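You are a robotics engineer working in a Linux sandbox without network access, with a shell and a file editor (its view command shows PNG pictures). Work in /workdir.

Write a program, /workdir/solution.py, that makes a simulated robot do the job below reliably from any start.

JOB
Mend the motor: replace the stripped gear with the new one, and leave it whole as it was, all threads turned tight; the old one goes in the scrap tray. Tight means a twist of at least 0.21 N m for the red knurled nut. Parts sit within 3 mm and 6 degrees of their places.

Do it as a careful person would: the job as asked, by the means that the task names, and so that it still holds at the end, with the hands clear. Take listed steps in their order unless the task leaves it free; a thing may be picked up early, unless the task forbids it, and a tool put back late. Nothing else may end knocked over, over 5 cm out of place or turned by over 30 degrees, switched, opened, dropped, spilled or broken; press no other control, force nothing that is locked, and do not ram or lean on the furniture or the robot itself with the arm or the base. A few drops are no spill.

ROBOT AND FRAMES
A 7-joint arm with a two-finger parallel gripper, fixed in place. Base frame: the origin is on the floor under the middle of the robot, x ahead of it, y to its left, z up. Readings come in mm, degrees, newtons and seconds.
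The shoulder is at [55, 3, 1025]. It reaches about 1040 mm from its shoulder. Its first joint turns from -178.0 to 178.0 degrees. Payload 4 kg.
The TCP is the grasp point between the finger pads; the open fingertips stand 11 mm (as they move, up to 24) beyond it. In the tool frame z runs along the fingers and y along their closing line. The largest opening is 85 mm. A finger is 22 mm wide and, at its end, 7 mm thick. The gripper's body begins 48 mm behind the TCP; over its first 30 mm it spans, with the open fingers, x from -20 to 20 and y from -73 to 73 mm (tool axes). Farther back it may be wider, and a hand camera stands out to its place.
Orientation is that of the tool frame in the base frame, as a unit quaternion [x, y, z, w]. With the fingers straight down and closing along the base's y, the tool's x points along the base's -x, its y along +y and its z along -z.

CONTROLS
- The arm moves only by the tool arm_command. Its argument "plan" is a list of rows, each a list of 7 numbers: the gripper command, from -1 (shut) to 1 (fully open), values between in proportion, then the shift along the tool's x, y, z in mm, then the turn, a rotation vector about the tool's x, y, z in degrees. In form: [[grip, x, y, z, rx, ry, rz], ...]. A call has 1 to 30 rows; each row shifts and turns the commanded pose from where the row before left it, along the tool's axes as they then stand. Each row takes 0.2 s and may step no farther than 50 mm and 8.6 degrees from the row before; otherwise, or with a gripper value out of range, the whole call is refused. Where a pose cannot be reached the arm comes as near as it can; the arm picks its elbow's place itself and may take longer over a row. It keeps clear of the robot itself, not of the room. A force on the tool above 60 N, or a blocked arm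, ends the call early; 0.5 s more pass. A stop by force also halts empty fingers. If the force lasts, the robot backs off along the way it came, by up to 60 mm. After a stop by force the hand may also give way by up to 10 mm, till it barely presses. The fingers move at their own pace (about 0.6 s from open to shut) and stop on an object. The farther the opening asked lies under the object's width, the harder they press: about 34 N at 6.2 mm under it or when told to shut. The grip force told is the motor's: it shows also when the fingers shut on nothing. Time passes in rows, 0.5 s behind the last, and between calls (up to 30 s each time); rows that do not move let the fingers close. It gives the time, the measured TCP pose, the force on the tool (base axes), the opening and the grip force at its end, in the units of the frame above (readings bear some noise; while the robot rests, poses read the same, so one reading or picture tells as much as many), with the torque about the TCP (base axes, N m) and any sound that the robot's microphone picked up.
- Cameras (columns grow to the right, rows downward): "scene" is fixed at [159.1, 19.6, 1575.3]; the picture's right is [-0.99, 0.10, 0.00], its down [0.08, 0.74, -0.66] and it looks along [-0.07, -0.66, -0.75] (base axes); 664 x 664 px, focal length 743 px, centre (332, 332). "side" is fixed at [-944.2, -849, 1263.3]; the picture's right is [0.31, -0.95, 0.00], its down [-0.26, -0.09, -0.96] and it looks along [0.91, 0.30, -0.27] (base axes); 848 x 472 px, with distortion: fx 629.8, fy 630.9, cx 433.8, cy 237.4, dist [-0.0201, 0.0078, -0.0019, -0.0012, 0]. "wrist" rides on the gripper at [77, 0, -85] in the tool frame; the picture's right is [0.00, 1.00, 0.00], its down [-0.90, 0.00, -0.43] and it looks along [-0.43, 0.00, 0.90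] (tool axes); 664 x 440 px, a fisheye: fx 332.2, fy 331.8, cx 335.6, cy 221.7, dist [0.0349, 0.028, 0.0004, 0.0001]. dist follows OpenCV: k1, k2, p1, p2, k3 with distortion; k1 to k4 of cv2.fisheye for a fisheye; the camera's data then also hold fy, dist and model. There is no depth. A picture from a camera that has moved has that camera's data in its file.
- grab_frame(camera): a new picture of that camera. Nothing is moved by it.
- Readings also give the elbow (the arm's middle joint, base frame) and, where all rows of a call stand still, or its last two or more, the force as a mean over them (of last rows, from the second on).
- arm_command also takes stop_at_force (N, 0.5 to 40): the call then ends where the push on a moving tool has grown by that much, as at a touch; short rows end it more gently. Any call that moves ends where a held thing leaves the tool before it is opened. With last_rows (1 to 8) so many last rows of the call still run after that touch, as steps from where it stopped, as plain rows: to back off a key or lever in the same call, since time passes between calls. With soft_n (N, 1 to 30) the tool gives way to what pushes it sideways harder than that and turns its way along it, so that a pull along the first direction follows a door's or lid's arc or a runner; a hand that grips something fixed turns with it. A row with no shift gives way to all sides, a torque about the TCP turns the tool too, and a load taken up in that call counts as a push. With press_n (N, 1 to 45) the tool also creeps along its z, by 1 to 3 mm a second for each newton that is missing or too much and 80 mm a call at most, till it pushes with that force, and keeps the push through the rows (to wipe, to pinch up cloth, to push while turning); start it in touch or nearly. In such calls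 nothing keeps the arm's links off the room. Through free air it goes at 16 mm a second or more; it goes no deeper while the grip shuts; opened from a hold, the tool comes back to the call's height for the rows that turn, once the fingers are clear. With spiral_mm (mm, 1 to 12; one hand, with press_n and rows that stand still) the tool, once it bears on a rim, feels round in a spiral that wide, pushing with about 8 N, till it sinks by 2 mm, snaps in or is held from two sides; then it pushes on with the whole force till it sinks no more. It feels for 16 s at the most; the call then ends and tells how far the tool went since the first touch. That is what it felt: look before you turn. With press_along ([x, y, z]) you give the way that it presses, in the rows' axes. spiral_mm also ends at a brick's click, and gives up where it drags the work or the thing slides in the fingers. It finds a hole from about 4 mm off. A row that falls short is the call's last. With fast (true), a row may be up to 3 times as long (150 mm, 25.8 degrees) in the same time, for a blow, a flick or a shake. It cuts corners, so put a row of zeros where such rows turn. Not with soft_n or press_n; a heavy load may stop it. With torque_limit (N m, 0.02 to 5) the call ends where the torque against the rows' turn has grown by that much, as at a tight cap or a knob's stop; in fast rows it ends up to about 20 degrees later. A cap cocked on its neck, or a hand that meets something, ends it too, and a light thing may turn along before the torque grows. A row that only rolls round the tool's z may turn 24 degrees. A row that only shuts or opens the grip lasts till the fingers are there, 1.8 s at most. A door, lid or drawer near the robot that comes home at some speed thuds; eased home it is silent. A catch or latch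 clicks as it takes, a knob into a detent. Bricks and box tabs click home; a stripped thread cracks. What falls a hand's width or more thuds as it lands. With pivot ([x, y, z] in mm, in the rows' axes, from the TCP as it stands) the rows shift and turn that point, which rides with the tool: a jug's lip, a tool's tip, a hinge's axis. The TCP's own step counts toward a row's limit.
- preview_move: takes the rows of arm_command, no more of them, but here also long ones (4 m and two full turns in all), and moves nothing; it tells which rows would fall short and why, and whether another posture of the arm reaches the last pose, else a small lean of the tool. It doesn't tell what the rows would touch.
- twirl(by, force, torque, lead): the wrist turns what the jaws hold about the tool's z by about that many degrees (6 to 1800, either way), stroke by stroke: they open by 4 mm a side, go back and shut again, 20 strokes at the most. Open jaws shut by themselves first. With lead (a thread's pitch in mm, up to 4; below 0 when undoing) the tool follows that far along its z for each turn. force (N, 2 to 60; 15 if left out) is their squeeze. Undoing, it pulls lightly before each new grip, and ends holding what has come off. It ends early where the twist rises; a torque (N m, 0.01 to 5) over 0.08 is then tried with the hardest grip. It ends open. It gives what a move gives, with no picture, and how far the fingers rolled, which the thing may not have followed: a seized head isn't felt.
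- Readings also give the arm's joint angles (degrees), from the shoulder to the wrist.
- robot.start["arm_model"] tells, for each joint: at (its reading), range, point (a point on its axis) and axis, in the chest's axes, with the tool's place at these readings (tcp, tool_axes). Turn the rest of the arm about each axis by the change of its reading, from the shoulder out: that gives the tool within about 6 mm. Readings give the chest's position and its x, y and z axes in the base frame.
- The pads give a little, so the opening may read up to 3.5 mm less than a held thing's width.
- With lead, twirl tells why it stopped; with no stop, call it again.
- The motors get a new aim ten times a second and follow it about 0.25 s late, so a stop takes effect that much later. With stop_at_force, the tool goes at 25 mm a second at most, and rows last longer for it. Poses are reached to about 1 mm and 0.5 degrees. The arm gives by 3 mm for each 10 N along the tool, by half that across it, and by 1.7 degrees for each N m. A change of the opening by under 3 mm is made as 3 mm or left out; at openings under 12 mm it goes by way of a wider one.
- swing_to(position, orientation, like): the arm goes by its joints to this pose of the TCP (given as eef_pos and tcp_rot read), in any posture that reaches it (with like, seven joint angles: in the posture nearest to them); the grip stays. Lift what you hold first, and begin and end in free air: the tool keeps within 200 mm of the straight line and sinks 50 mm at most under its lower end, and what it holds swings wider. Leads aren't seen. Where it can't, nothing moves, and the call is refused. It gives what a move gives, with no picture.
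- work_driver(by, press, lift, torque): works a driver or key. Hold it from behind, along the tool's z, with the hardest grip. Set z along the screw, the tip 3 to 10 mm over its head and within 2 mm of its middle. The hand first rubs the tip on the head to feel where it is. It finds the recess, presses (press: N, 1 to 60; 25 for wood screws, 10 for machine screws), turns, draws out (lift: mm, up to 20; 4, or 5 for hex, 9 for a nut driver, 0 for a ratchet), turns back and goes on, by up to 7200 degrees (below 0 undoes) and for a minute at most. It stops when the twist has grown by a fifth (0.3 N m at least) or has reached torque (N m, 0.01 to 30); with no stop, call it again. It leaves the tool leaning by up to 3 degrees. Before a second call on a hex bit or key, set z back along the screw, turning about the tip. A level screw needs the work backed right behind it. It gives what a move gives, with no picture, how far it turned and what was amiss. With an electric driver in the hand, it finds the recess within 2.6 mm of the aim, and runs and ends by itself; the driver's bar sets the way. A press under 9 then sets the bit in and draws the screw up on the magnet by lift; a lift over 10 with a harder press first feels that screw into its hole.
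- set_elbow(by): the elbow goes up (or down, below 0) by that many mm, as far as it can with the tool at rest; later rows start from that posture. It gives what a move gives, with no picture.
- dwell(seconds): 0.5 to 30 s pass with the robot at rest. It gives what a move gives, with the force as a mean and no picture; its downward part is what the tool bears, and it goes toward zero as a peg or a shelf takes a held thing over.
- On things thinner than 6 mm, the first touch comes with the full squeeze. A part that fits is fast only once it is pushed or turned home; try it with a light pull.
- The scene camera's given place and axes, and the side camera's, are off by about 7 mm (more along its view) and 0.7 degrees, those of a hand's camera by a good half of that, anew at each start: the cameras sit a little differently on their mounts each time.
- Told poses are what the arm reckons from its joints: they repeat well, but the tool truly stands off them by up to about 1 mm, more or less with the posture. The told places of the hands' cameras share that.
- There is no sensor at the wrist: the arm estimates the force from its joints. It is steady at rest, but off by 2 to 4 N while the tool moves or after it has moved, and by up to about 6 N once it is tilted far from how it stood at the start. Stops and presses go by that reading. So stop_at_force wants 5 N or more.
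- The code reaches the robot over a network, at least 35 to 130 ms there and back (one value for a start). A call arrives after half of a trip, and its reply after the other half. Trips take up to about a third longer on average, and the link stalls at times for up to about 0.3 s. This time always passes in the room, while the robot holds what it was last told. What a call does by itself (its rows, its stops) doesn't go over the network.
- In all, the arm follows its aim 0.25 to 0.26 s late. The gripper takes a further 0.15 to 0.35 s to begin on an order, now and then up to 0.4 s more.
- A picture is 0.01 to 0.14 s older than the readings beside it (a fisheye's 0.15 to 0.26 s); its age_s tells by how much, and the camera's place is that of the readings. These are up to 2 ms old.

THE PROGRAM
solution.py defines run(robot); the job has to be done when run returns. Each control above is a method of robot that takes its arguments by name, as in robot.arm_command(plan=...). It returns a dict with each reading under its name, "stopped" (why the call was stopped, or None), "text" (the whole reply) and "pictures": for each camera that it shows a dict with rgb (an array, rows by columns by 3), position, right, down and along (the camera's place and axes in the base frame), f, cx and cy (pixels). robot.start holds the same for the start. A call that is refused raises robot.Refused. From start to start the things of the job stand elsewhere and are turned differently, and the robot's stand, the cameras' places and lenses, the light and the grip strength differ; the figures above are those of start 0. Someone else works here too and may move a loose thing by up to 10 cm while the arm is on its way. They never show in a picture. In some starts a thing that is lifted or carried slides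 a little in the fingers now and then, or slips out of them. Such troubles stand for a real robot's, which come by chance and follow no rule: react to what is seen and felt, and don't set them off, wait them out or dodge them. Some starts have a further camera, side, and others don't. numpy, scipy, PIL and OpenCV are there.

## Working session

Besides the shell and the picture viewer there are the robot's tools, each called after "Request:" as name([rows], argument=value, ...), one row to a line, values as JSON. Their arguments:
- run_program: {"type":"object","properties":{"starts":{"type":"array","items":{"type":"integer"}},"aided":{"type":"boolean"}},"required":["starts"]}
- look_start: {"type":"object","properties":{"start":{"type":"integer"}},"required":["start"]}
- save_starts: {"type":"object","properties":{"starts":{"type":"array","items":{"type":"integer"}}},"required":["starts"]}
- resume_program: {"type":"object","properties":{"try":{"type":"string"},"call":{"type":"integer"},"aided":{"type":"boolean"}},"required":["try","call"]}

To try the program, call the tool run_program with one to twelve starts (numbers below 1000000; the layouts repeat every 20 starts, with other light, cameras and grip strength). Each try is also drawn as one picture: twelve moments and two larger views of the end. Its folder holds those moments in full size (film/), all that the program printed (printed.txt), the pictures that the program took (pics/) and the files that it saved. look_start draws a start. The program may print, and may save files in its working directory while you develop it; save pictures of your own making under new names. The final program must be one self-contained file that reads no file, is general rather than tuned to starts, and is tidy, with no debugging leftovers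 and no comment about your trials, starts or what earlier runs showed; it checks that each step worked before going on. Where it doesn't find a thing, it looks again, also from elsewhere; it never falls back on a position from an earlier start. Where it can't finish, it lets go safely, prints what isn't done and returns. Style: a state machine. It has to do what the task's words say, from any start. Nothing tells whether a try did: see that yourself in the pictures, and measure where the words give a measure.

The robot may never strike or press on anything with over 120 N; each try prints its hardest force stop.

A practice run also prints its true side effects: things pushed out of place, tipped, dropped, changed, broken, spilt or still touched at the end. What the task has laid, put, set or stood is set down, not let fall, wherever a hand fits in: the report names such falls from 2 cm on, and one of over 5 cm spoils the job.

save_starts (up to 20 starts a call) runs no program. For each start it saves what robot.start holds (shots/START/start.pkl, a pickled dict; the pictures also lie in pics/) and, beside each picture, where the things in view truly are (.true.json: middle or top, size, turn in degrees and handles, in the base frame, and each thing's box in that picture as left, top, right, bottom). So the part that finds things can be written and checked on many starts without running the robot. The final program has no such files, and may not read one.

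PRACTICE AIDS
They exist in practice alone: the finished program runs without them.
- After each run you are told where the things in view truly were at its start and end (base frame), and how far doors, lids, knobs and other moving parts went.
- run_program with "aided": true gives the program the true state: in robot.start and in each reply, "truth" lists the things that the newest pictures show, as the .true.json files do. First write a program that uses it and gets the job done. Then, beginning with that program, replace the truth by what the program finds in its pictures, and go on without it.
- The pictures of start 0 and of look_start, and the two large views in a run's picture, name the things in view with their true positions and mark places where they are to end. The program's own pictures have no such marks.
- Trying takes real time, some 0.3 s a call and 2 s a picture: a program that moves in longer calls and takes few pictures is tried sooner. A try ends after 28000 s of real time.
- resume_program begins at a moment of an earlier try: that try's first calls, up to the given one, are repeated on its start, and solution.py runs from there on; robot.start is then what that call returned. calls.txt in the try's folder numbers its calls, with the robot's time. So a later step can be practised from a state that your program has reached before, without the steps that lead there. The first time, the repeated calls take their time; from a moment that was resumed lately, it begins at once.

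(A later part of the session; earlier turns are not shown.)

Request:
run_program(starts=[1,2,4,5,6,7,9,10], aided=true)

```text
start 1: the program ran to its end; ended at 773 s after 474 calls; force stops 0; side effects: none; picture: runs/013_start1/film.png
truly, at the start (base frame, mm): new gear middle [271.0, -786.0, 748.0], turned -4.0 degrees; gear middle [241.0, -674.0, 812.0], turned -135.0 degrees; gear middle [279.0, -636.0, 812.0], turned -135.0 degrees; black retaining plate middle [244.0, -639.0, 828.0], turned -135.0 degrees; brass axle sleeve middle [249.0, -644.0, 844.0], turned -135.0 degrees; red knurled nut middle [249.0, -644.0, 859.0], turned -135.0 degrees; stripped gear middle [228.0, -622.0, 812.0], turned -135.0 degrees; scrap tray top [143.0, -578.0, 746.0], turned -135.0 degrees; scrap tray middle [143.0, -578.0, 756.0], turned -135.0 degrees
truly, at the end (base frame, mm): new gear middle [228.0, -622.0, 812.0], turned 23.0 degrees; gear middle [241.0, -674.0, 812.0], turned -135.0 degrees; gear middle [280.0, -636.0, 812.0], turned -135.0 degrees; black retaining plate middle [248.0, -651.0, 828.0], turned -15.0 degrees; brass axle sleeve middle [231.0, -581.0, 760.0], turned -142.0 degrees; red knurled nut middle [218.0, -536.0, 749.0], turned 89.0 degrees; stripped gear middle [144.0, -578.0, 752.0], turned -135.0 degrees; scrap tray top [143.0, -578.0, 746.0], turned -135.0 degrees; scrap tray middle [143.0, -578.0, 756.0], turned -135.0 degrees; red lead plug middle [494.0, -462.0, 748.0], turned -135.0 degrees; red rig lead middle [429.0, -345.0, 745.0]; leaflet middle [445.0, -840.0, 875.0], turned -133.0 degrees; green driver board middle [26.0, -844.0, 761.0], turned -45.0 degrees; red lead plug middle [545.0, -411.0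, 748.0], turned -135.0 degrees; yellow lead plug middle [589.0, -366.0, 748.0], turned -135.0 degrees
94 PARK: the red nut slipped out of the fingers
113 GRASP: the brass sleeve slipped out of the fingers
127 PARK: the brass sleeve slipped out of the fingers
158 GRASP: the fingers were stopped above the brass sleeve
189 GRASP: the fingers were stopped above the brass sleeve
222 GRASP: the retaining plate slipped out of the fingers
257 PARK: the retaining plate slipped out of the fingers
367 the retaining plate has slid in the fingers
417 GRASP: the arm fell short of its aim
419 LOCATE: the arm fell short of its aim
421 LOCATE: the arm fell short of its aim
423 LOCATE: the arm fell short of its aim
425 LOCATE: the arm fell short of its aim
427 LOCATE: the arm fell short of its aim
429 LOCATE: the arm fell short of its aim
431 LOCATE: the arm fell short of its aim
433 LOCATE: the arm fell short of its aim
446 GRASP: the arm fell short of its aim
448 LOCATE: the arm fell short of its aim
454 LOCATE: the arm fell short of its aim
466 GRASP: the arm fell short of its aim
468 LOCATE: the arm fell short of its aim
470 LOCATE: the arm fell short of its aim
471 LOCATE: the arm fell short of its aim
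473 LOCATE: the arm fell short of its aim
EXC rt of its aim

During handling of the above exception, another exception occurred:

Traceback (most recent call last):
  File "solution.py", line 1338, in run
    try: m.run()
         ~~~~~^^
  File "solution.py", line 733, in run
    self.finish()
    ~~~~~~~~~~~^^
  File "solution.py", line 1252, in finish
    print(trouble)
    ~~~~~^^^^^^^^^
  File "solution.py", line 1323, in print
    if not str(a[0]).startswith('the ') or 'slid' in a[0] or 'high' in a[0]: _bi.print(px.n, *a)
                                           ^^^^^^^^^^^^^^
TypeError: argument of type 'Trouble' is not iterable

start 2: the program ran to its end; ended at 510 s after 375 calls; force stops 0; side effects: none; picture: runs/013_start2/film.png
truly, at the start (base frame, mm): new gear middle [340.0, -610.0, 748.0], turned -17.0 degrees; gear middle [242.0, -603.0, 812.0], turned -135.0 degrees; gear middle [280.0, -565.0, 812.0], turned -135.0 degrees; black retaining plate middle [244.0, -568.0, 828.0], turned -135.0 degrees; brass axle sleeve middle [250.0, -573.0, 844.0], turned -135.0 degrees; red knurled nut middle [250.0, -573.0, 859.0], turned -135.0 degrees; stripped gear middle [228.0, -552.0, 812.0], turned -135.0 degrees; scrap tray top [377.0, -474.0, 746.0], turned -135.0 degrees; scrap tray middle [377.0, -474.0, 756.0], turned -135.0 degrees; red rig lead middle [429.0, -275.0, 745.0]; red lead plug middle [494.0, -391.0, 748.0], turned -135.0 degrees; red lead plug middle [545.0, -340.0, 748.0], turned -135.0 degrees
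truly, at the end (base frame, mm): new gear middle [228.0, -552.0, 812.0], turned -2.0 degrees; gear middle [242.0, -603.0, 812.0], turned -135.0 degrees; gear middle [280.0, -565.0, 812.0], turned -135.0 degrees; black retaining plate middle [246.0, -469.0, 750.0], turned -87.0 degrees; brass axle sleeve middle [120.0, -543.0, 750.0], turned -135.0 degrees; red knurled nut middle [158.0, -482.0, 749.0], turned 94.0 degrees; stripped gear middle [377.0, -475.0, 752.0], turned -135.0 degrees; scrap tray top [377.0, -474.0, 746.0], turned -135.0 degrees; scrap tray middle [377.0, -474.0, 756.0], turned -135.0 degrees; red lead plug middle [494.0, -391.0, 748.0], turned -135.0 degrees; leaflet middle [417.0, -741.0, 875.0], turned -136.0 degrees; red rig lead middle [429.0, -275.0, 745.0]; red lead plug middle [545.0, -340.0, 748.0], turned -135.0 degrees; green driver board middle [26.0, -773.0, 761.0], turned -45.0 degrees; yellow lead plug middle [590.0, -295.0, 748.0], turned -135.0 degrees
94 PARK: the red nut slipped out of the fingers
129 PARK: the retaining plate slipped out of the fingers
207 INSTALL: the retaining plate slipped out of the fingers
236 INSTALL: the retaining plate slipped out of the fingers
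253 INSTALL: the retaining plate slipped out of the fingers
271 INSTALL: the retaining plate slipped out of the fingers
375 NOT DONE: the retaining plate is not known to be on the motor
375 NOT DONE: the brass sleeve is not known to be on the motor
375 NOT DONE: the red nut is not known to be on the motor and tight
375 NOT DONE: the stripped gear is not known to be in the scrap tray

start 4: the program ran to its end; ended at 579 s after 295 calls; force stops 0; side effects: none; picture: runs/013_start4/film.png
truly, at the start (base frame, mm): new gear middle [189.0, -762.0, 748.0], turned -59.0 degrees; gear middle [241.0, -674.0, 812.0], turned -135.0 degrees; gear middle [279.0, -636.0, 812.0], turned -135.0 degrees; black retaining plate middle [244.0, -639.0, 828.0], turned -135.0 degrees; brass axle sleeve middle [249.0, -644.0, 844.0], turned -135.0 degrees; red knurled nut middle [249.0, -644.0, 859.0], turned -135.0 degrees; stripped gear middle [228.0, -622.0, 812.0], turned -135.0 degrees; scrap tray top [377.0, -545.0, 746.0], turned -135.0 degrees; red rig lead middle [429.0, -345.0, 745.0]
truly, at the end (base frame, mm): new gear middle [189.0, -762.0, 748.0], turned -59.0 degrees; gear middle [241.0, -674.0, 812.0], turned -135.0 degrees; gear middle [279.0, -636.0, 812.0], turned -135.0 degrees; black retaining plate middle [321.0, -511.0, 750.0], turned 166.0 degrees; brass axle sleeve middle [137.0, -626.0, 752.0], turned -75.0 degrees; red knurled nut middle [160.0, -555.0, 749.0], turned 91.0 degrees; stripped gear middle [227.0, -623.0, 812.0], turned -132.0 degrees; scrap tray top [378.0, -547.0, 746.0], turned -135.0 degrees; scrap tray middle [378.0, -547.0, 756.0], turned -135.0 degrees; leaflet middle [442.0, -826.0, 875.0], turned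 -127.0 degrees; green driver board middle [26.0, -844.0, 761.0], turned -45.0 degrees; red lead plug middle [494.0, -462.0, 748.0], turned -135.0 degrees; red rig lead middle [429.0, -345.0, 745.0]; red lead plug middle [545.0, -411.0, 748.0], turned -135.0 degrees; black interface board middle [-36.0, -906.0, 761.0], turned -45.0 degrees; board rest middle [-34.0, -908.0, 749.0], turned -135.0 degrees
113 PARK: the brass sleeve slipped out of the fingers
131 PARK: the retaining plate slipped out of the fingers
166 LOCATE: the retaining plate is nowhere to be seen
199 LOCATE: the retaining plate is nowhere to be seen
229 LOCATE: the retaining plate is nowhere to be seen
262 LOCATE: the retaining plate is nowhere to be seen
295 LOCATE: the retaining plate is nowhere to be seen
295 NOT DONE: the retaining plate is not known to be on the motor
295 NOT DONE: the stripped gear is not known to be in the scrap tray
295 NOT DONE: the new gear is not known to be on the motor
295 NOT DONE: the brass sleeve is not known to be on the motor
295 NOT DONE: the red nut is not known to be on the motor and tight

start 5: the program ran to its end; ended at 835 s after 523 calls; force stops 0; side effects: none; picture: runs/013_start5/film.png
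truly, at the start (base frame, mm): new gear middle [270.0, -415.0, 748.0], turned -116.0 degrees; gear middle [241.0, -603.0, 812.0], turned -135.0 degrees; gear middle [279.0, -565.0, 812.0], turned -135.0 degrees; black retaining plate middle [244.0, -568.0, 828.0], turned -135.0 degrees; brass axle sleeve middle [249.0, -574.0, 844.0], turned -135.0 degrees; red knurled nut middle [249.0, -574.0, 859.0], turned -135.0 degrees; stripped gear middle [228.0, -552.0, 812.0], turned -135.0 degrees; scrap tray top [377.0, -475.0, 746.0], turned -135.0 degrees; scrap tray middle [377.0, -475.0, 756.0], turned -135.0 degrees; red rig lead middle [429.0, -275.0, 745.0]; red lead plug middle [494.0, -391.0, 748.0], turned -135.0 degrees
truly, at the end (base frame, mm): new gear middle [228.0, -552.0, 812.0], turned -119.0 degrees; gear middle [241.0, -603.0, 812.0], turned -135.0 degrees; gear middle [279.0, -565.0, 812.0], turned -135.0 degrees; black retaining plate middle [245.0, -568.0, 828.0], turned -135.0 degrees; brass axle sleeve middle [250.0, -574.0, 844.0], turned 170.0 degrees; red knurled nut middle [249.0, -574.0, 859.0], turned 59.0 degrees; stripped gear middle [377.0, -475.0, 752.0], turned -135.0 degrees; scrap tray top [377.0, -475.0, 746.0], turned -135.0 degrees; scrap tray middle [377.0, -475.0, 756.0], turned -135.0 degrees; red lead plug middle [494.0, -391.0, 748.0], turned -135.0 degrees; leaflet middle [420.0, -728.0, 875.0], turned -138.0 degrees; red rig lead middle [429.0, -275.0, 745.0]; red lead plug middle [545.0, -340.0, 748.0], turned -135.0 degrees; yellow lead plug middle [589.0, -296.0, 748.0], turned -135.0 degrees; yellow rig lead middle [524.0, -179.0, 745.0]; yellow lead plug middle [640.0, -245.0, 748.0], turned -135.0 degrees
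111 PARK: the brass sleeve slipped out of the fingers
153 GRASP: the stripped gear slipped out of the fingers
197 GRASP: the fingers missed the stripped gear
221 SCRAP: the stripped gear slipped out of the fingers
264 SCRAP: the stripped gear slipped out of the fingers
310 INSTALL: the new gear slipped out of the fingers
523 The motor is mended: new gear in, nut tight, stripped gear in the scrap tray.

start 6: the program ran to its end; ended at 770 s after 450 calls; force stops 0; side effects: none; picture: runs/013_start6/film.png
truly, at the start (base frame, mm): new gear middle [84.0, -670.0, 748.0], turned -49.0 degrees; gear middle [206.0, -639.0, 812.0], turned -135.0 degrees; gear middle [244.0, -601.0, 812.0], turned -135.0 degrees; black retaining plate middle [209.0, -603.0, 828.0], turned -135.0 degrees; brass axle sleeve middle [214.0, -609.0, 844.0], turned -135.0 degrees; red knurled nut middle [214.0, -609.0, 859.0], turned -135.0 degrees; stripped gear middle [192.0, -587.0, 812.0], turned -135.0 degrees; scrap tray top [342.0, -510.0, 746.0], turned -135.0 degrees
truly, at the end (base frame, mm): new gear middle [84.0, -670.0, 748.0], turned -49.0 degrees; gear middle [206.0, -639.0, 812.0], turned -135.0 degrees; gear middle [244.0, -601.0, 812.0], turned -135.0 degrees; black retaining plate middle [-25.0, -578.0, 750.0], turned 151.0 degrees; brass axle sleeve middle [354.0, -409.0, 752.0], turned -133.0 degrees; red knurled nut middle [125.0, -518.0, 749.0], turned 91.0 degrees; stripped gear middle [281.0, -525.0, 776.0], turned -135.0 degrees; scrap tray top [343.0, -511.0, 746.0], turned -134.0 degrees; scrap tray middle [343.0, -511.0, 756.0], turned -134.0 degrees; red lead plug middle [459.0, -426.0, 748.0], turned -135.0 degrees;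 leaflet middle [410.0, -766.0, 875.0], turned -128.0 degrees; red rig lead middle [393.0, -310.0, 745.0]; red lead plug middle [510.0, -375.0, 748.0], turned -135.0 degrees; yellow lead plug middle [554.0, -331.0, 748.0], turned -135.0 degrees; yellow rig lead middle [489.0, -214.0, 745.0]; yellow lead plug middle [605.0, -280.0, 748.0], turned -135.0 degrees
112 PARK: the brass sleeve slipped out of the fingers
153 PARK: the retaining plate slipped out of the fingers
179 SCRAP: the stripped gear slipped out of the fingers
450 NOT DONE: the stripped gear is not known to be in the scrap tray
450 NOT DONE: the new gear is not known to be on the motor
450 NOT DONE: the retaining plate is not known to be on the motor
450 NOT DONE: the brass sleeve is not known to be on the motor
450 NOT DONE: the red nut is not known to be on the motor and tight

start 7: the program ran to its end; ended at 469 s after 328 calls; force stops 0; side effects: none; picture: runs/013_start7/film.png
truly, at the start (base frame, mm): new gear middle [246.0, -792.0, 748.0], turned 112.0 degrees; gear middle [277.0, -639.0, 812.0], turned -135.0 degrees; gear middle [315.0, -601.0, 812.0], turned -135.0 degrees; black retaining plate middle [279.0, -603.0, 828.0], turned -135.0 degrees; brass axle sleeve middle [285.0, -609.0, 844.0], turned -135.0 degrees; red knurled nut middle [285.0, -609.0, 859.0], turned -135.0 degrees; stripped gear middle [263.0, -587.0, 812.0], turned -135.0 degrees; scrap tray top [412.0, -510.0, 746.0], turned -135.0 degrees
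truly, at the end (base frame, mm): new gear middle [227.0, -547.0, 752.0], turned 118.0 degrees; gear middle [277.0, -639.0, 812.0], turned -135.0 degrees; gear middle [315.0, -601.0, 812.0], turned -135.0 degrees; black retaining plate middle [120.0, -553.0, 750.0], turned -135.0 degrees; brass axle sleeve middle [204.0, -527.0, 750.0], turned -132.0 degrees; red knurled nut middle [424.0, -346.0, 749.0], turned -89.0 degrees; stripped gear middle [412.0, -509.0, 752.0], turned -136.0 degrees; scrap tray top [412.0, -510.0, 746.0], turned -135.0 degrees; scrap tray middle [412.0, -510.0, 756.0], turned -135.0 degrees; green driver board middle [61.0, -808.0, 761.0], turned -45.0 degrees; red lead plug middle [529.0, -426.0, 748.0], turned -135.0 degrees; leaflet middle [487.0, -810.0, 875.0], turned -136.0 degrees; red rig lead middle [464.0, -310.0, 745.0]; black interface board middle [-1.0, -870.0, 761.0], turned -45.0 degrees; red lead plug middle [580.0, -375.0, 748.0], turned -135.0 degrees; board rest middle [1.0, -873.0, 749.0], turned -135.0 degrees
92 PARK: the red nut slipped out of the fingers
179 PARK: the new gear slipped out of the fingers
201 PARK: the new gear slipped out of the fingers
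218 INSTALL: the new gear slipped out of the fingers
328 NOT DONE: the new gear is not known to be on the motor
328 NOT DONE: the retaining plate is not known to be on the motor
328 NOT DONE: the brass sleeve is not known to be on the motor
328 NOT DONE: the red nut is not known to be on the motor and tight
328 NOT DONE: the stripped gear is not known to be in the scrap tray

start 9: the program ran to its end; ended at 583 s after 409 calls; force stops 0; side effects: none; picture: runs/013_start9/film.png
truly, at the start (base frame, mm): new gear middle [500.0, -391.0, 748.0], turned 166.0 degrees; gear middle [598.0, -306.0, 812.0], turned -90.0 degrees; gear middle [598.0, -252.0, 812.0], turned -90.0 degrees; black retaining plate middle [574.0, -279.0, 828.0], turned -90.0 degrees; brass axle sleeve middle [582.0, -279.0, 844.0], turned -90.0 degrees; red knurled nut middle [582.0, -279.0, 859.0], turned -90.0 degrees; stripped gear middle [551.0, -279.0, 812.0], turned -90.0 degrees; scrap tray top [602.0, -119.0, 746.0], turned -90.0 degrees; scrap tray middle [602.0, -119.0, 756.0], turned -90.0 degrees; red rig lead middle [497.0, 59.0, 745.0]; red lead plug middle [626.0, 23.0, 748.0], turned -90.0 degrees; red lead plug middle [626.0, 95.0, 748.0], turned -90.0 degrees; yellow rig lead middle [497.0, 194.0, 745.0]; yellow lead plug middle [626.0, 158.0, 748.0], turned -90.0 degrees
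truly, at the end (base frame, mm): new gear middle [551.0, -279.0, 812.0], turned 151.0 degrees; gear middle [598.0, -306.0, 812.0], turned -90.0 degrees; gear middle [598.0, -252.0, 812.0], turned -90.0 degrees; black retaining plate middle [575.0, -279.0, 828.0], turned -91.0 degrees; brass axle sleeve middle [583.0, -279.0, 844.0], turned 27.0 degrees; red knurled nut middle [450.0, -277.0, 749.0], turned 138.0 degrees; stripped gear middle [602.0, -120.0, 752.0], turned -102.0 degrees; scrap tray top [602.0, -119.0, 746.0], turned -90.0 degrees; scrap tray middle [602.0, -119.0, 756.0], turned -90.0 degrees; red rig lead middle [497.0, 59.0, 745.0]; red lead plug middle [626.0, 23.0, 748.0], turned -90.0 degrees; green driver board middle [565.0, -578.0, 761.0], turned 0.0 degrees; leaflet middle [845.0, -274.0, 875.0], turned -83.0 degrees; red lead plug middle [626.0, 95.0, 748.0], turned -90.0 degrees
114 PARK: the brass sleeve slipped out of the fingers
156 GRASP: the stripped gear slipped out of the fingers
181 SCRAP: the stripped gear slipped out of the fingers
256 INSTALL: the retaining plate slipped out of the fingers
331 PARK: the brass sleeve slipped out of the fingers
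384 LOCATE: the arm fell short of its aim
386 LOCATE: the arm fell short of its aim
387 LOCATE: the arm fell short of its aim
388 LOCATE: the arm fell short of its aim
389 LOCATE: the arm fell short of its aim
391 LOCATE: the arm fell short of its aim
392 LOCATE: the arm fell short of its aim
393 LOCATE: the arm fell short of its aim
394 LOCATE: the arm fell short of its aim
396 LOCATE: the arm fell short of its aim
397 LOCATE: the arm fell short of its aim
398 LOCATE: the arm fell short of its aim
399 LOCATE: the arm fell short of its aim
401 LOCATE: the arm fell short of its aim
402 LOCATE: the arm fell short of its aim
403 LOCATE: the arm fell short of its aim
404 LOCATE: the arm fell short of its aim
406 LOCATE: the arm fell short of its aim
407 LOCATE: the arm fell short of its aim
408 LOCATE: the arm fell short of its aim
409 NOT DONE: the red nut is not known to be on the motor and tight
409 NOT DONE: the stripped gear is not known to be in the scrap tray

start 10: the program ran to its end; ended at 673 s after 446 calls; force stops 0; side effects: none; picture: runs/013_start10/film.png
truly, at the start (base frame, mm): new gear middle [36.0, -575.0, 748.0], turned -61.0 degrees; gear middle [206.0, -639.0, 812.0], turned -135.0 degrees; gear middle [244.0, -601.0, 812.0], turned -135.0 degrees; black retaining plate middle [209.0, -603.0, 828.0], turned -135.0 degrees; brass axle sleeve middle [214.0, -609.0, 844.0], turned -135.0 degrees; red knurled nut middle [214.0, -609.0, 859.0], turned -135.0 degrees; stripped gear middle [192.0, -587.0, 812.0], turned -135.0 degrees; scrap tray top [342.0, -510.0, 746.0], turned -135.0 degrees
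truly, at the end (base frame, mm): new gear middle [192.0, -587.0, 812.0], turned 86.0 degrees; gear middle [206.0, -639.0, 812.0], turned -135.0 degrees; gear middle [244.0, -601.0, 812.0], turned -135.0 degrees; black retaining plate middle [209.0, -604.0, 828.0], turned -135.0 degrees; brass axle sleeve middle [215.0, -609.0, 844.0], turned -93.0 degrees; red knurled nut middle [214.0, -609.0, 859.0], turned 68.0 degrees; stripped gear middle [341.0, -510.0, 752.0], turned -134.0 degrees; scrap tray top [342.0, -510.0, 746.0], turned -135.0 degrees; scrap tray middle [342.0, -510.0, 756.0], turned -135.0 degrees; red lead plug middle [459.0, -426.0, 748.0], turned -135.0 degrees; leaflet middle [378.0, -759.0, 875.0], turned -136.0 degrees; red rig lead middle [393.0, -310.0, 745.0]; red lead plug middle [510.0, -375.0, 748.0], turned -135.0 degrees; yellow lead plug middle [554.0, -331.0, 748.0], turned -135.0 degrees; yellow rig lead middle [489.0, -214.0, 745.0]; yellow lead plug middle [605.0, -280.0, 748.0], turned -135.0 degrees
112 GRASP: the brass sleeve slipped out of the fingers
125 PARK: the brass sleeve slipped out of the fingers
190 INSTALL: the new gear slipped out of the fingers
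220 INSTALL: the new gear slipped out of the fingers
272 INSTALL: the retaining plate slipped out of the fingers
446 The motor is mended: new gear in, nut tight, stripped gear in the scrap tray.
```

```bash
cd /workdir; cat > dev/lg.sh <<'E'
#!/bin/bash
# lg.sh run from to [nocalls]
awk -v a=$2 -v b=$3 -v q=$4 '{ if ($1 ~ /^[0-9]+$/) n=$1+0; if (n>=a && n<=b && !(q && $1 ~ /^[0-9]+$/ && $2 != "PIC" && $0 !~ /stopped/)) print }' /workdir/runs/$1/log.txt | sed -E 's/ Tz -?[0-9.]+//; s/stopped in row/stop/; s/the force on the tool changed by as much/FORCE/' | cut -c1-210
E
chmod +x dev/lg.sh; grep -h DROP runs/013_start*/log.txt; dev/lg.sh 013_start1 108 222 q
```

```text
DROP red nut row 3 tcp [-30.0, 140.0, 157.0] landed ([-23.0, 106.0, -0.0], 'r 108', 'tilt', 0)
DROP brass sleeve row 6 tcp [-0.0, -0.0, 158.0] landed ([1.0, -0.0, 94.0], 'r 1', 'tilt', 0)
DROP brass sleeve row 0 tcp [-30.0, 128.0, 158.0] landed ([-14.0, 63.0, 10.0], 'r 64', 'tilt', 90)
DROP retaining plate row 7 tcp [-0.0, -0.0, 162.0] landed ([0.0, -0.0, 78.0], 'r 0', 'tilt', 0)
DROP retaining plate row 1 tcp [1.0, 161.0, 163.0] landed ([-1.0, 134.0, 0.0], 'r 134', 'tilt', 0)
DROP brass sleeve row 1 tcp [0.0, 0.0, 142.0] landed ([0.0, -0.0, 95.0], 'r 1', 'tilt', 0)
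DROP brass sleeve row 0 tcp [-30.0, 130.0, 158.0] landed ([-72.0, 78.0, 3.0], 'r 106', 'tilt', 90)
DROP new gear row 4 tcp [-179.0, 34.0, 117.0] landed ([-179.0, 33.0, 0.0], 'r 182', 'tilt', 0)
DROP new gear row 3 tcp [-140.0, 103.0, 118.0] landed ([-138.0, 103.0, 0.0], 'r 172', 'tilt', 0)
DROP retaining plate row 1 tcp [0.0, -0.0, 162.0] landed ([-27.0, 118.0, 1.0], 'r 121', 'tilt', 0)
DROP red nut row 0 tcp [-91.0, 91.0, 52.0] landed ([-92.0, 91.0, -0.0], 'r 130', 'tilt', 0)
DROP retaining plate row 2 tcp [-40.0, 171.0, 162.0] landed ([-30.0, 124.0, 0.0], 'r 128', 'tilt', 0)
DROP retaining plate row 6 tcp [-31.0, 125.0, 161.0] landed ([-31.0, 126.0, 0.0], 'r 130', 'tilt', 0)
DROP retaining plate row 2 tcp [-38.0, 203.0, 124.0] landed ([-37.0, 204.0, 0.0], 'r 208', 'tilt', 0)
DROP retaining plate row 2 tcp [0.0, 0.0, 162.0] landed ([4.0, 104.0, 0.0], 'r 104', 'tilt', 180)
DROP brass sleeve row 0 tcp [-130.0, 30.0, 158.0] landed ([-113.0, 18.0, 3.0], 'r 114', 'tilt', 90)
DROP retaining plate row 0 tcp [-31.0, 127.0, 162.0] landed ([69.0, 126.0, 1.0], 'r 144', 'tilt', 180)
DROP brass sleeve row 1 tcp [-130.0, 31.0, 158.0] landed ([-100.0, 12.0, 3.0], 'r 100', 'tilt', 90)
DROP stripped gear row 1 tcp [-57.0, 56.0, 115.0] landed ([-72.0, 80.0, 12.0], 'r 107', 'tilt', 140)
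DROP stripped gear row 1 tcp [88.0, 93.0, 118.0] landed ([-65.0, 84.0, 0.0], 'r 106', 'tilt', 0)
DROP stripped gear row 1 tcp [126.0, 100.0, 117.0] landed ([38.0, 97.0, 0.0], 'r 104', 'tilt', 0)
DROP new gear row 1 tcp [20.0, 159.0, 99.0] landed ([19.0, 158.0, 0.0], 'r 159', 'tilt', 0)
DROP brass sleeve row 0 tcp [-31.0, 131.0, 159.0] landed ([140.0, 199.0, 2.0], 'r 244', 'tilt', 90)
DROP retaining plate row 1 tcp [-170.0, 40.0, 161.0] landed ([-243.0, 23.0, 0.0], 'r 244', 'tilt', 0)
DROP stripped gear row 3 tcp [128.0, 97.0, 115.0] landed ([67.0, 83.0, 28.0], 'r 107', 'tilt', 0)
DROP red nut row 0 tcp [-90.0, 91.0, 157.0] landed ([139.0, 263.0, -0.0], 'r 298', 'tilt', 0)
DROP new gear row 2 tcp [-45.0, 28.0, 162.0] landed ([-44.0, -95.0, -0.0], 'r 104', 'tilt', 0)
DROP new gear row 5 tcp [-47.0, 143.0, 159.0] landed ([-48.0, 139.0, -0.0], 'r 147', 'tilt', 0)
DROP new gear row 0 tcp [-57.0, 57.0, 117.0] landed ([-58.0, 62.0, 4.0], 'r 85', 'tilt', 12)
DROP brass sleeve row 0 tcp [-109.0, 71.0, 158.0] landed ([-141.0, -66.0, 2.0], 'r 156', 'tilt', 90)
DROP stripped gear row 1 tcp [-80.0, 1.0, 115.0] landed ([-97.0, -7.0, -0.0], 'r 97', 'tilt', 180)
DROP stripped gear row 1 tcp [21.0, 161.0, 56.0] landed ([20.0, 158.0, 4.0], 'r 159', 'tilt', 180)
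DROP retaining plate row 1 tcp [-0.0, 0.0, 161.0] landed ([-82.0, 63.0, 4.0], 'r 103', 'tilt', 11)
DROP brass sleeve row 0 tcp [-144.0, -62.0, 86.0] landed ([-140.0, -68.0, 2.0], 'r 156', 'tilt', 90)
DROP brass sleeve row 6 tcp [-0.0, -0.0, 158.0] landed ([1.0, -0.0, 94.0], 'r 1', 'tilt', 0)
PRINT GRASP: the brass sleeve slipped out of the fingers
STATE recover ('brass sleeve', 'MAT') tries 2 cpu 9
STATE locate ('brass sleeve', 'MAT') tries 2 cpu 9
   118 PIC wrist
 > on_peg (brass sleeve) -> S([249.4, -644.6, 835.5] y134.7 s0.72) TRUE ([250.0, -645.0, 836.0], -154.0, 0)
 > place_of (brass sleeve, S([249.4, -644.6, 835.5] y134.7 s0.72)) -> Place.MOTOR TRUE ([250.0, -645.0, 836.0], -154.0, 0)
STATE grasp ('brass sleeve', 'MAT') tries 3 cpu 9
STATE park ('brass sleeve', 'MAT') tries 3 cpu 9
 > parking_spot (brass sleeve, 134.7, 0.0) -> [209.4, -474.6, 741.5] TRUE ([250.0, -645.0, 873.0], -153.0, 0)
DROP brass sleeve row 0 tcp [-30.0, 128.0, 158.0] landed ([-14.0, 63.0, 10.0], 'r 64', 'tilt', 90)
PRINT PARK: the brass sleeve slipped out of the fingers
STATE recover ('brass sleeve', 'MAT') tries 4 cpu 9
STATE locate ('brass sleeve', 'MAT') tries 4 cpu 9
 > plan (brass sleeve, S([219.3, -516.6, 741.5] y134.7 s0.00)) -> ([219.3, -516.6, 767.8], 479.7, 0, 3.0) TRUE ([235.0, -582.0, 752.0], -149.0, 90)
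   132 PIC wrist
 > confirm (brass sleeve, S([219.3, -516.6, 741.5] y134.7 s0.00)) -> None TRUE ([235.0, -582.0, 752.0], -149.0, 90)
   135 PIC wrist
   138 PIC wrist
   141 PIC wrist
   144 PIC wrist
 > plan (brass sleeve, S([232.2, -583.7, 741.5] y-55.7 s0.80 LYING)) -> ([227.5, -576.8, 769.4], 124.3, -25, -25.2) TRUE ([235.0, -582.0, 752.0], -149.0, 90)
   147 PIC wrist
 > confirm (brass sleeve, S([232.2, -583.7, 741.5] y-55.7 s0.80 LYING)) -> None TRUE ([235.0, -582.0, 752.0], -149.0, 90)
   150 PIC wrist
   153 PIC wrist
   156 PIC wrist
 > astray (brass sleeve, [219.3, -516.6, 741.5]) -> S([234.7, -583.0, 749.3] y-58.4 s0.91 LYING) TRUE ([235.0, -582.0, 752.0], -149.0, 90)
 > place_of (brass sleeve, S([234.7, -583.0, 749.3] y-58.4 s0.91 LYING)) -> Place.ASTRAY TRUE ([235.0, -582.0, 752.0], -149.0, 90)
STATE grasp ('brass sleeve', 'MAT') tries 5 cpu 14
 > plan (brass sleeve, S([234.7, -583.0, 749.3] y-58.4 s0.91 LYING)) -> ([232.1, -578.7, 778.4], 121.6, -15, -12.6) TRUE ([235.0, -582.0, 752.0], -149.0, 90)
   158 arm 28 G 286.9 [230.0, -577.9, 807.7] F [-0.2, -1.2, 2.2] w 34.0 j 15 -142 stop 25: FORCE  
PRINT GRASP: the fingers were stopped above the brass sleeve
STATE recover ('brass sleeve', 'MAT') tries 6 cpu 14
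STATE locate ('brass sleeve', 'MAT') tries 6 cpu 14
 > plan (brass sleeve, S([234.7, -583.0, 749.3] y-58.4 s0.91 LYING)) -> ([232.1, -578.7, 778.4], 121.6, -15, -12.6) TRUE ([235.0, -582.0, 752.0], -149.0, 90)
   162 PIC wrist
 > confirm (brass sleeve, S([234.7, -583.0, 749.3] y-58.4 s0.91 LYING)) -> None TRUE ([235.0, -582.0, 752.0], -149.0, 90)
   165 PIC wrist
   168 PIC wrist
   171 PIC wrist
   174 PIC wrist
 > plan (brass sleeve, S([232.2, -583.4, 741.5] y-59.6 s0.78 LYING)) -> ([228.0, -576.2, 769.4], 120.4, -25, -27.6) TRUE ([235.0, -582.0, 752.0], -149.0, 90)
   178 PIC wrist
 > confirm (brass sleeve, S([232.2, -583.4, 741.5] y-59.6 s0.78 LYING)) -> None TRUE ([235.0, -582.0, 752.0], -149.0, 90)
   181 PIC wrist
   184 PIC wrist
   187 PIC wrist
 > astray (brass sleeve, [234.7, -583.0, 749.3]) -> S([234.7, -583.0, 749.5] y-58.8 s0.89 LYING) TRUE ([235.0, -582.0, 752.0], -149.0, 90)
 > place_of (brass sleeve, S([234.7, -583.0, 749.5] y-58.8 s0.89 LYING)) -> Place.ASTRAY TRUE ([235.0, -582.0, 752.0], -149.0, 90)
STATE grasp ('brass sleeve', 'MAT') tries 7 cpu 20
 > plan (brass sleeve, S([234.7, -583.0, 749.5] y-58.8 s0.89 LYING)) -> ([232.1, -578.6, 778.5], 121.2, -15, -12.6) TRUE ([235.0, -582.0, 752.0], -149.0, 90)
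   189 arm 28 G 343.3 [229.5, -577.0, 807.3] F [-0.5, -1.3, 2.3] w 34.0 j 20 -138 stop 25: FORCE  
PRINT GRASP: the fingers were stopped above the brass sleeve
STATE recover ('brass sleeve', 'MAT') tries 8 cpu 20
STATE locate ('brass sleeve', 'MAT') tries 8 cpu 20
 > plan (brass sleeve, S([234.7, -583.0, 749.5] y-58.8 s0.89 LYING)) -> ([232.1, -578.6, 778.5], 121.2, -15, -12.6) TRUE ([235.0, -582.0, 752.0], -149.0, 90)
   193 PIC wrist
 > confirm (brass sleeve, S([234.7, -583.0, 749.5] y-58.8 s0.89 LYING)) -> None TRUE ([235.0, -582.0, 752.0], -149.0, 90)
   196 PIC wrist
   199 PIC wrist
   202 PIC wrist
   205 PIC wrist
 > plan (brass sleeve, S([232.0, -583.6, 741.5] y-56.7 s0.82 LYING)) -> ([227.4, -576.6, 769.4], 123.3, -25, -25.2) TRUE ([235.0, -582.0, 752.0], -149.0, 90)
   208 PIC wrist
 > confirm (brass sleeve, S([232.0, -583.6, 741.5] y-56.7 s0.82 LYING)) -> None TRUE ([235.0, -582.0, 752.0], -149.0, 90)
 > plan (brass sleeve, S([230.8, -583.5, 741.5] y-0.0 s0.78)) -> ([219.4, -576.8, 769.9], 329.7, 33, -19.2) TRUE ([235.0, -582.0, 752.0], -149.0, 90)
   211 PIC wrist
 > confirm (brass sleeve, S([230.8, -583.5, 741.5] y-0.0 s0.78)) -> S([235.6, -583.0, 741.5] y-60.4 s0.90 LYING) TRUE ([235.0, -582.0, 752.0], -149.0, 90)
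 > place_of (brass sleeve, S([235.6, -583.0, 741.5] y-60.4 s0.90 LYING)) -> Place.MAT TRUE ([235.0, -582.0, 752.0], -149.0, 90)
PRINT the brass sleeve is on the mat
STATE locate ('retaining plate', 'MAT') tries 0 cpu 22
   214 PIC wrist
 > on_peg (retaining plate) -> S([249.4, -644.6, 819.5] y135.6 s0.50) TRUE ([249.6, -644.6, 820.0], -135.0, 0)
 > place_of (retaining plate, S([249.4, -644.6, 819.5] y135.6 s0.50)) -> Place.MOTOR TRUE ([249.6, -644.6, 820.0], -135.0, 0)
STATE grasp ('retaining plate', 'MAT') tries 1 cpu 23
DROP retaining plate row 7 tcp [-0.0, -0.0, 162.0] landed ([0.0, -0.0, 78.0], 'r 0', 'tilt', 0)
PRINT GRASP: the retaining plate slipped out of the fingers
STATE recover ('retaining plate', 'MAT') tries 2 cpu 23
```

```bash
cd /workdir; dev/lg.sh 013_start1 398 425; dev/lg.sh 013_start9 372 390
```

```text
   398 arm 1  659.3 [250.4, -643.7, 898.7] F [-1.1, -1.8, -1.4] w 26.9 j 6 -30  HELD [-0.2, 0.4, 29.7] y-15 t0
   399 arm 18 G 663.6 [249.9, -644.3, 848.7] F [-2.1, -0.3, 4.2] w 26.9 j 6 -30  HELD [-1.0, 0.1, 28.7] y-15 t0
   400 arm 1  665.2 [249.9, -644.2, 848.6] F [-0.7, -0.7, 1.0] w 36.0 j 6 -30  
   401 arm 2  666.3 [249.9, -643.5, 865.7] F [0.7, -2.2, -0.3] w 36.0 j 7 -30  
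STATE locate ('retaining plate', 'MOTOR') tries 2 cpu 42
   402 arm 2  667.3 [249.9, -643.5, 914.7] F [-1.1, -1.1, 0.7] w 70.0 j 7 -30  
   403 arm 15  671.0 [228.5, -622.9, 914.1] F [1.5, -1.2, 0.3] w 70.0 j 29 -139  
   405 PIC wrist
 > on_peg (retaining plate) -> S([249.4, -644.6, 819.5] y135.0 s0.53) TRUE ([250.0, -643.4, 820.0], -15.0, 0)
 > place_of (retaining plate, S([249.4, -644.6, 819.5] y135.0 s0.53)) -> Place.MOTOR TRUE ([250.0, -643.4, 820.0], -15.0, 0)
PRINT the retaining plate is on the motor
STATE locate ('brass sleeve', 'MOTOR') tries 0 cpu 42
 > plan (brass sleeve, S([235.6, -583.0, 741.5] y-60.4 s0.90 LYING)) -> ([231.4, -575.7, 769.4], 119.6, -25, -25.2) TRUE ([231.0, -581.0, 752.0], -142.0, 90)
   406 arm 4  674.0 [231.9, -574.8, 915.0] F [-0.8, -2.3, 0.2] w 70.0 j 31 -128  
   408 PIC wrist
 > confirm (brass sleeve, S([235.6, -583.0, 741.5] y-60.4 s0.90 LYING)) -> None TRUE ([231.0, -581.0, 752.0], -142.0, 90)
   409 arm 4  677.3 [185.7, -580.0, 1036.0] F [0.6, -0.4, 0.7] w 70.0 j 22 -139  
   411 PIC wrist
 > plan (brass sleeve, S([234.2, -584.6, 741.5] y34.8 s0.78 LYING)) -> ([241.0, -579.8, 769.4], 34.8, -25, -40.2) TRUE ([231.0, -581.0, 752.0], -142.0, 90)
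   412 arm 30  686.3 [235.7, -579.6, 924.4] F [-0.6, -0.2, 0.8] w 70.0 j -10 65  
   413 arm 3  687.5 [240.2, -579.1, 914.1] F [-1.4, -1.7, 2.1] w 70.0 j -13 78  
   415 PIC wrist
 > confirm (brass sleeve, S([234.2, -584.6, 741.5] y34.8 s0.78 LYING)) -> S([226.1, -584.9, 741.5] y-53.6 s0.80 LYING) TRUE ([231.0, -581.0, 752.0], -142.0, 90)
 > place_of (brass sleeve, S([226.1, -584.9, 741.5] y-53.6 s0.80 LYING)) -> Place.MAT TRUE ([231.0, -581.0, 752.0], -142.0, 90)
STATE grasp ('brass sleeve', 'MOTOR') tries 1 cpu 43
 > plan (brass sleeve, S([226.1, -584.9, 741.5] y-53.6 s0.80 LYING)) -> ([221.1, -578.1, 769.4], 126.4, -25, -25.2) TRUE ([231.0, -581.0, 752.0], -142.0, 90)
   416 arm 30  692.3 [234.7, -577.5, 913.2] F [0.9, 0.6, 3.3] w 34.0 j 12 36  
   417 arm 4  693.1 [234.7, -576.8, 913.8] F [-1.0, -0.9, 0.9] w 34.0 j 12 34  
PRINT GRASP: the arm fell short of its aim
STATE recover ('brass sleeve', 'MOTOR') tries 2 cpu 43
   418 arm 1  694.7 [234.4, -575.7, 913.8] F [-1.0, -1.5, 1.3] w 34.0 j 11 35  
STATE locate ('brass sleeve', 'MOTOR') tries 2 cpu 43
 > plan (brass sleeve, S([226.1, -584.9, 741.5] y-53.6 s0.80 LYING)) -> ([221.1, -578.1, 769.4], 126.4, -25, -25.2) TRUE ([231.0, -581.0, 752.0], -142.0, 90)
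   419 arm 25  696.1 [234.8, -575.7, 914.0] F [0.1, -0.8, 1.2] w 70.0 j 11 34  
PRINT LOCATE: the arm fell short of its aim
STATE recover ('brass sleeve', 'MOTOR') tries 3 cpu 43
   420 arm 1  697.0 [234.9, -575.5, 913.9] F [0.4, -1.0, 1.0] w 70.0 j 11 34  
STATE locate ('brass sleeve', 'MOTOR') tries 3 cpu 43
 > plan (brass sleeve, S([226.1, -584.9, 741.5] y-53.6 s0.80 LYING)) -> ([221.1, -578.1, 769.4], 126.4, -25, -25.2) TRUE ([231.0, -581.0, 752.0], -142.0, 90)
   421 arm 25  698.0 [233.7, -573.9, 913.9] F [-1.0, -1.1, 0.3] w 70.0 j 11 30  
PRINT LOCATE: the arm fell short of its aim
STATE recover ('brass sleeve', 'MOTOR') tries 4 cpu 43
   422 arm 1  698.8 [233.9, -573.9, 913.8] F [-0.8, -1.2, 0.4] w 70.0 j 11 30  
STATE locate ('brass sleeve', 'MOTOR') tries 4 cpu 43
 > plan (brass sleeve, S([226.1, -584.9, 741.5] y-53.6 s0.80 LYING)) -> ([221.1, -578.1, 769.4], 126.4, -25, -25.2) TRUE ([231.0, -581.0, 752.0], -142.0, 90)
   423 arm 24  699.7 [232.8, -573.0, 913.7] F [0.7, -2.6, 0.2] w 70.0 j 11 29  
PRINT LOCATE: the arm fell short of its aim
STATE recover ('brass sleeve', 'MOTOR') tries 5 cpu 43
   424 arm 1  700.6 [232.7, -573.0, 915.2] F [0.2, -2.0, 0.6] w 70.0 j 11 29  
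STATE locate ('brass sleeve', 'MOTOR') tries 5 cpu 43
 > plan (brass sleeve, S([226.1, -584.9, 741.5] y-53.6 s0.80 LYING)) -> ([221.1, -578.1, 769.4], 126.4, -25, -25.2) TRUE ([231.0, -581.0, 752.0], -142.0, 90)
   425 arm 24  701.5 [232.6, -572.0, 914.0] F [0.6, -2.5, 1.3] w 70.0 j 11 28  
PRINT LOCATE: the arm fell short of its aim
STATE recover ('brass sleeve', 'MOTOR') tries 6 cpu 43
   372 arm 2 G 541.6 [581.8, -280.4, 895.4] F [0.4, -0.6, -0.1] w 20.7 j -42 8  HELD [-0.2, 0.3, 25.4] y27 t180
   373 arm 1  542.5 [582.1, -279.0, 894.0] F [2.2, -0.5, -0.7] w 20.7 j -42 8  HELD [0.1, -0.1, 25.0] y27 t180
   374 arm 1  543.3 [582.8, -279.3, 894.5] F [-1.6, -0.5, -0.4] w 20.7 j -42 8  HELD [-0.2, 0.2, 25.5] y27 t180
   375 arm 1  544.1 [582.7, -279.6, 894.7] F [-1.7, -0.5, -0.1] w 20.7 j -42 8  HELD [-0.3, -0.5, 25.7] y27 t180
   376 arm 12 G 547.1 [582.2, -279.4, 861.0] F [-5.2, 1.8, 5.2] w 20.7 j -41 6  HELD [-0.8, 0.4, 25.0] y27 t180
   377 arm 1  548.8 [582.2, -279.3, 861.0] F [-1.3, 0.1, 0.1] w 29.6 j -41 6  
   378 arm 2  550.0 [582.8, -279.8, 879.0] F [-0.5, -2.0, -0.5] w 29.6 j -42 7  
STATE locate ('brass sleeve', 'MOTOR') tries 4 cpu 20
   379 arm 1  551.3 [582.5, -279.6, 915.4] F [-0.1, -1.0, -1.4] w 69.5 j -43 8  
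   380 arm 1  552.1 [551.3, -279.1, 915.2] F [-0.7, -1.6, 0.2] w 69.5 j -44 8  
   382 PIC wrist
 > on_peg (brass sleeve) -> S([582.0, -279.1, 835.5] y179.8 s0.78) TRUE ([583.0, -279.0, 836.0], 27.0, 180)
 > place_of (brass sleeve, S([582.0, -279.1, 835.5] y179.8 s0.78)) -> Place.MOTOR TRUE ([583.0, -279.0, 836.0], 27.0, 180)
PRINT the brass sleeve is on the motor
STATE locate ('red nut', 'MOTOR') tries 0 cpu 20
 > plan (red nut, S([451.3, -277.5, 741.5] y0.0 s0.89)) -> ([451.3, -277.5, 767.0], 91.3, 0, 18.0) TRUE ([450.0, -277.0, 741.5], 138.0, 0)
   383 arm 30  559.6 [477.6, -277.3, 914.7] F [-1.2, -0.1, 1.2] w 69.5 j -117 175  
   384 arm 4  560.5 [476.7, -275.7, 914.4] F [-1.1, -0.4, -0.9] w 69.5 j -117 175  
PRINT LOCATE: the arm fell short of its aim
STATE recover ('red nut', 'MOTOR') tries 1 cpu 20
   385 arm 1  561.3 [477.0, -276.2, 914.4] F [0.1, -0.9, 0.2] w 69.5 j -117 175  
STATE locate ('red nut', 'MOTOR') tries 1 cpu 20
 > plan (red nut, S([451.3, -277.5, 741.5] y0.0 s0.89)) -> ([451.3, -277.5, 767.0], 91.3, 0, 18.0) TRUE ([450.0, -277.0, 741.5], 138.0, 0)
   386 arm 10  562.2 [476.4, -275.4, 914.5] F [-0.7, -0.3, 0.8] w 69.5 j -117 175  
PRINT LOCATE: the arm fell short of its aim
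STATE recover ('red nut', 'MOTOR') tries 2 cpu 20
STATE locate ('red nut', 'MOTOR') tries 2 cpu 20
 > plan (red nut, S([451.3, -277.5, 741.5] y0.0 s0.89)) -> ([451.3, -277.5, 767.0], 91.3, 0, 18.0) TRUE ([450.0, -277.0, 741.5], 138.0, 0)
   387 arm 10  563.1 [475.6, -274.7, 914.6] F [-1.1, -0.3, -1.4] w 69.5 j -117 175  
PRINT LOCATE: the arm fell short of its aim
STATE recover ('red nut', 'MOTOR') tries 3 cpu 20
STATE locate ('red nut', 'MOTOR') tries 3 cpu 20
 > plan (red nut, S([451.3, -277.5, 741.5] y0.0 s0.89)) -> ([451.3, -277.5, 767.0], 91.3, 0, 18.0) TRUE ([450.0, -277.0, 741.5], 138.0, 0)
   388 arm 10  564.0 [475.9, -273.7, 914.6] F [-0.8, -0.6, -1.1] w 69.5 j -117 175  
PRINT LOCATE: the arm fell short of its aim
STATE recover ('red nut', 'MOTOR') tries 4 cpu 20
STATE locate ('red nut', 'MOTOR') tries 4 cpu 20
 > plan (red nut, S([451.3, -277.5, 741.5] y0.0 s0.89)) -> ([451.3, -277.5, 767.0], 91.3, 0, 18.0) TRUE ([450.0, -277.0, 741.5], 138.0, 0)
   389 arm 10  564.9 [475.3, -272.4, 913.4] F [-1.1, -1.4, 0.1] w 69.5 j -117 175  
PRINT LOCATE: the arm fell short of its aim
STATE recover ('red nut', 'MOTOR') tries 5 cpu 20
   390 arm 1  565.7 [474.9, -272.5, 915.0] F [-1.3, -0.9, -0.5] w 69.5 j -117 176  
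STATE locate ('red nut', 'MOTOR') tries 5 cpu 20
 > plan (red nut, S([451.3, -277.5, 741.5] y0.0 s0.89)) -> ([451.3, -277.5, 767.0], 91.3, 0, 18.0) TRUE ([450.0, -277.0, 741.5], 138.0, 0)
```

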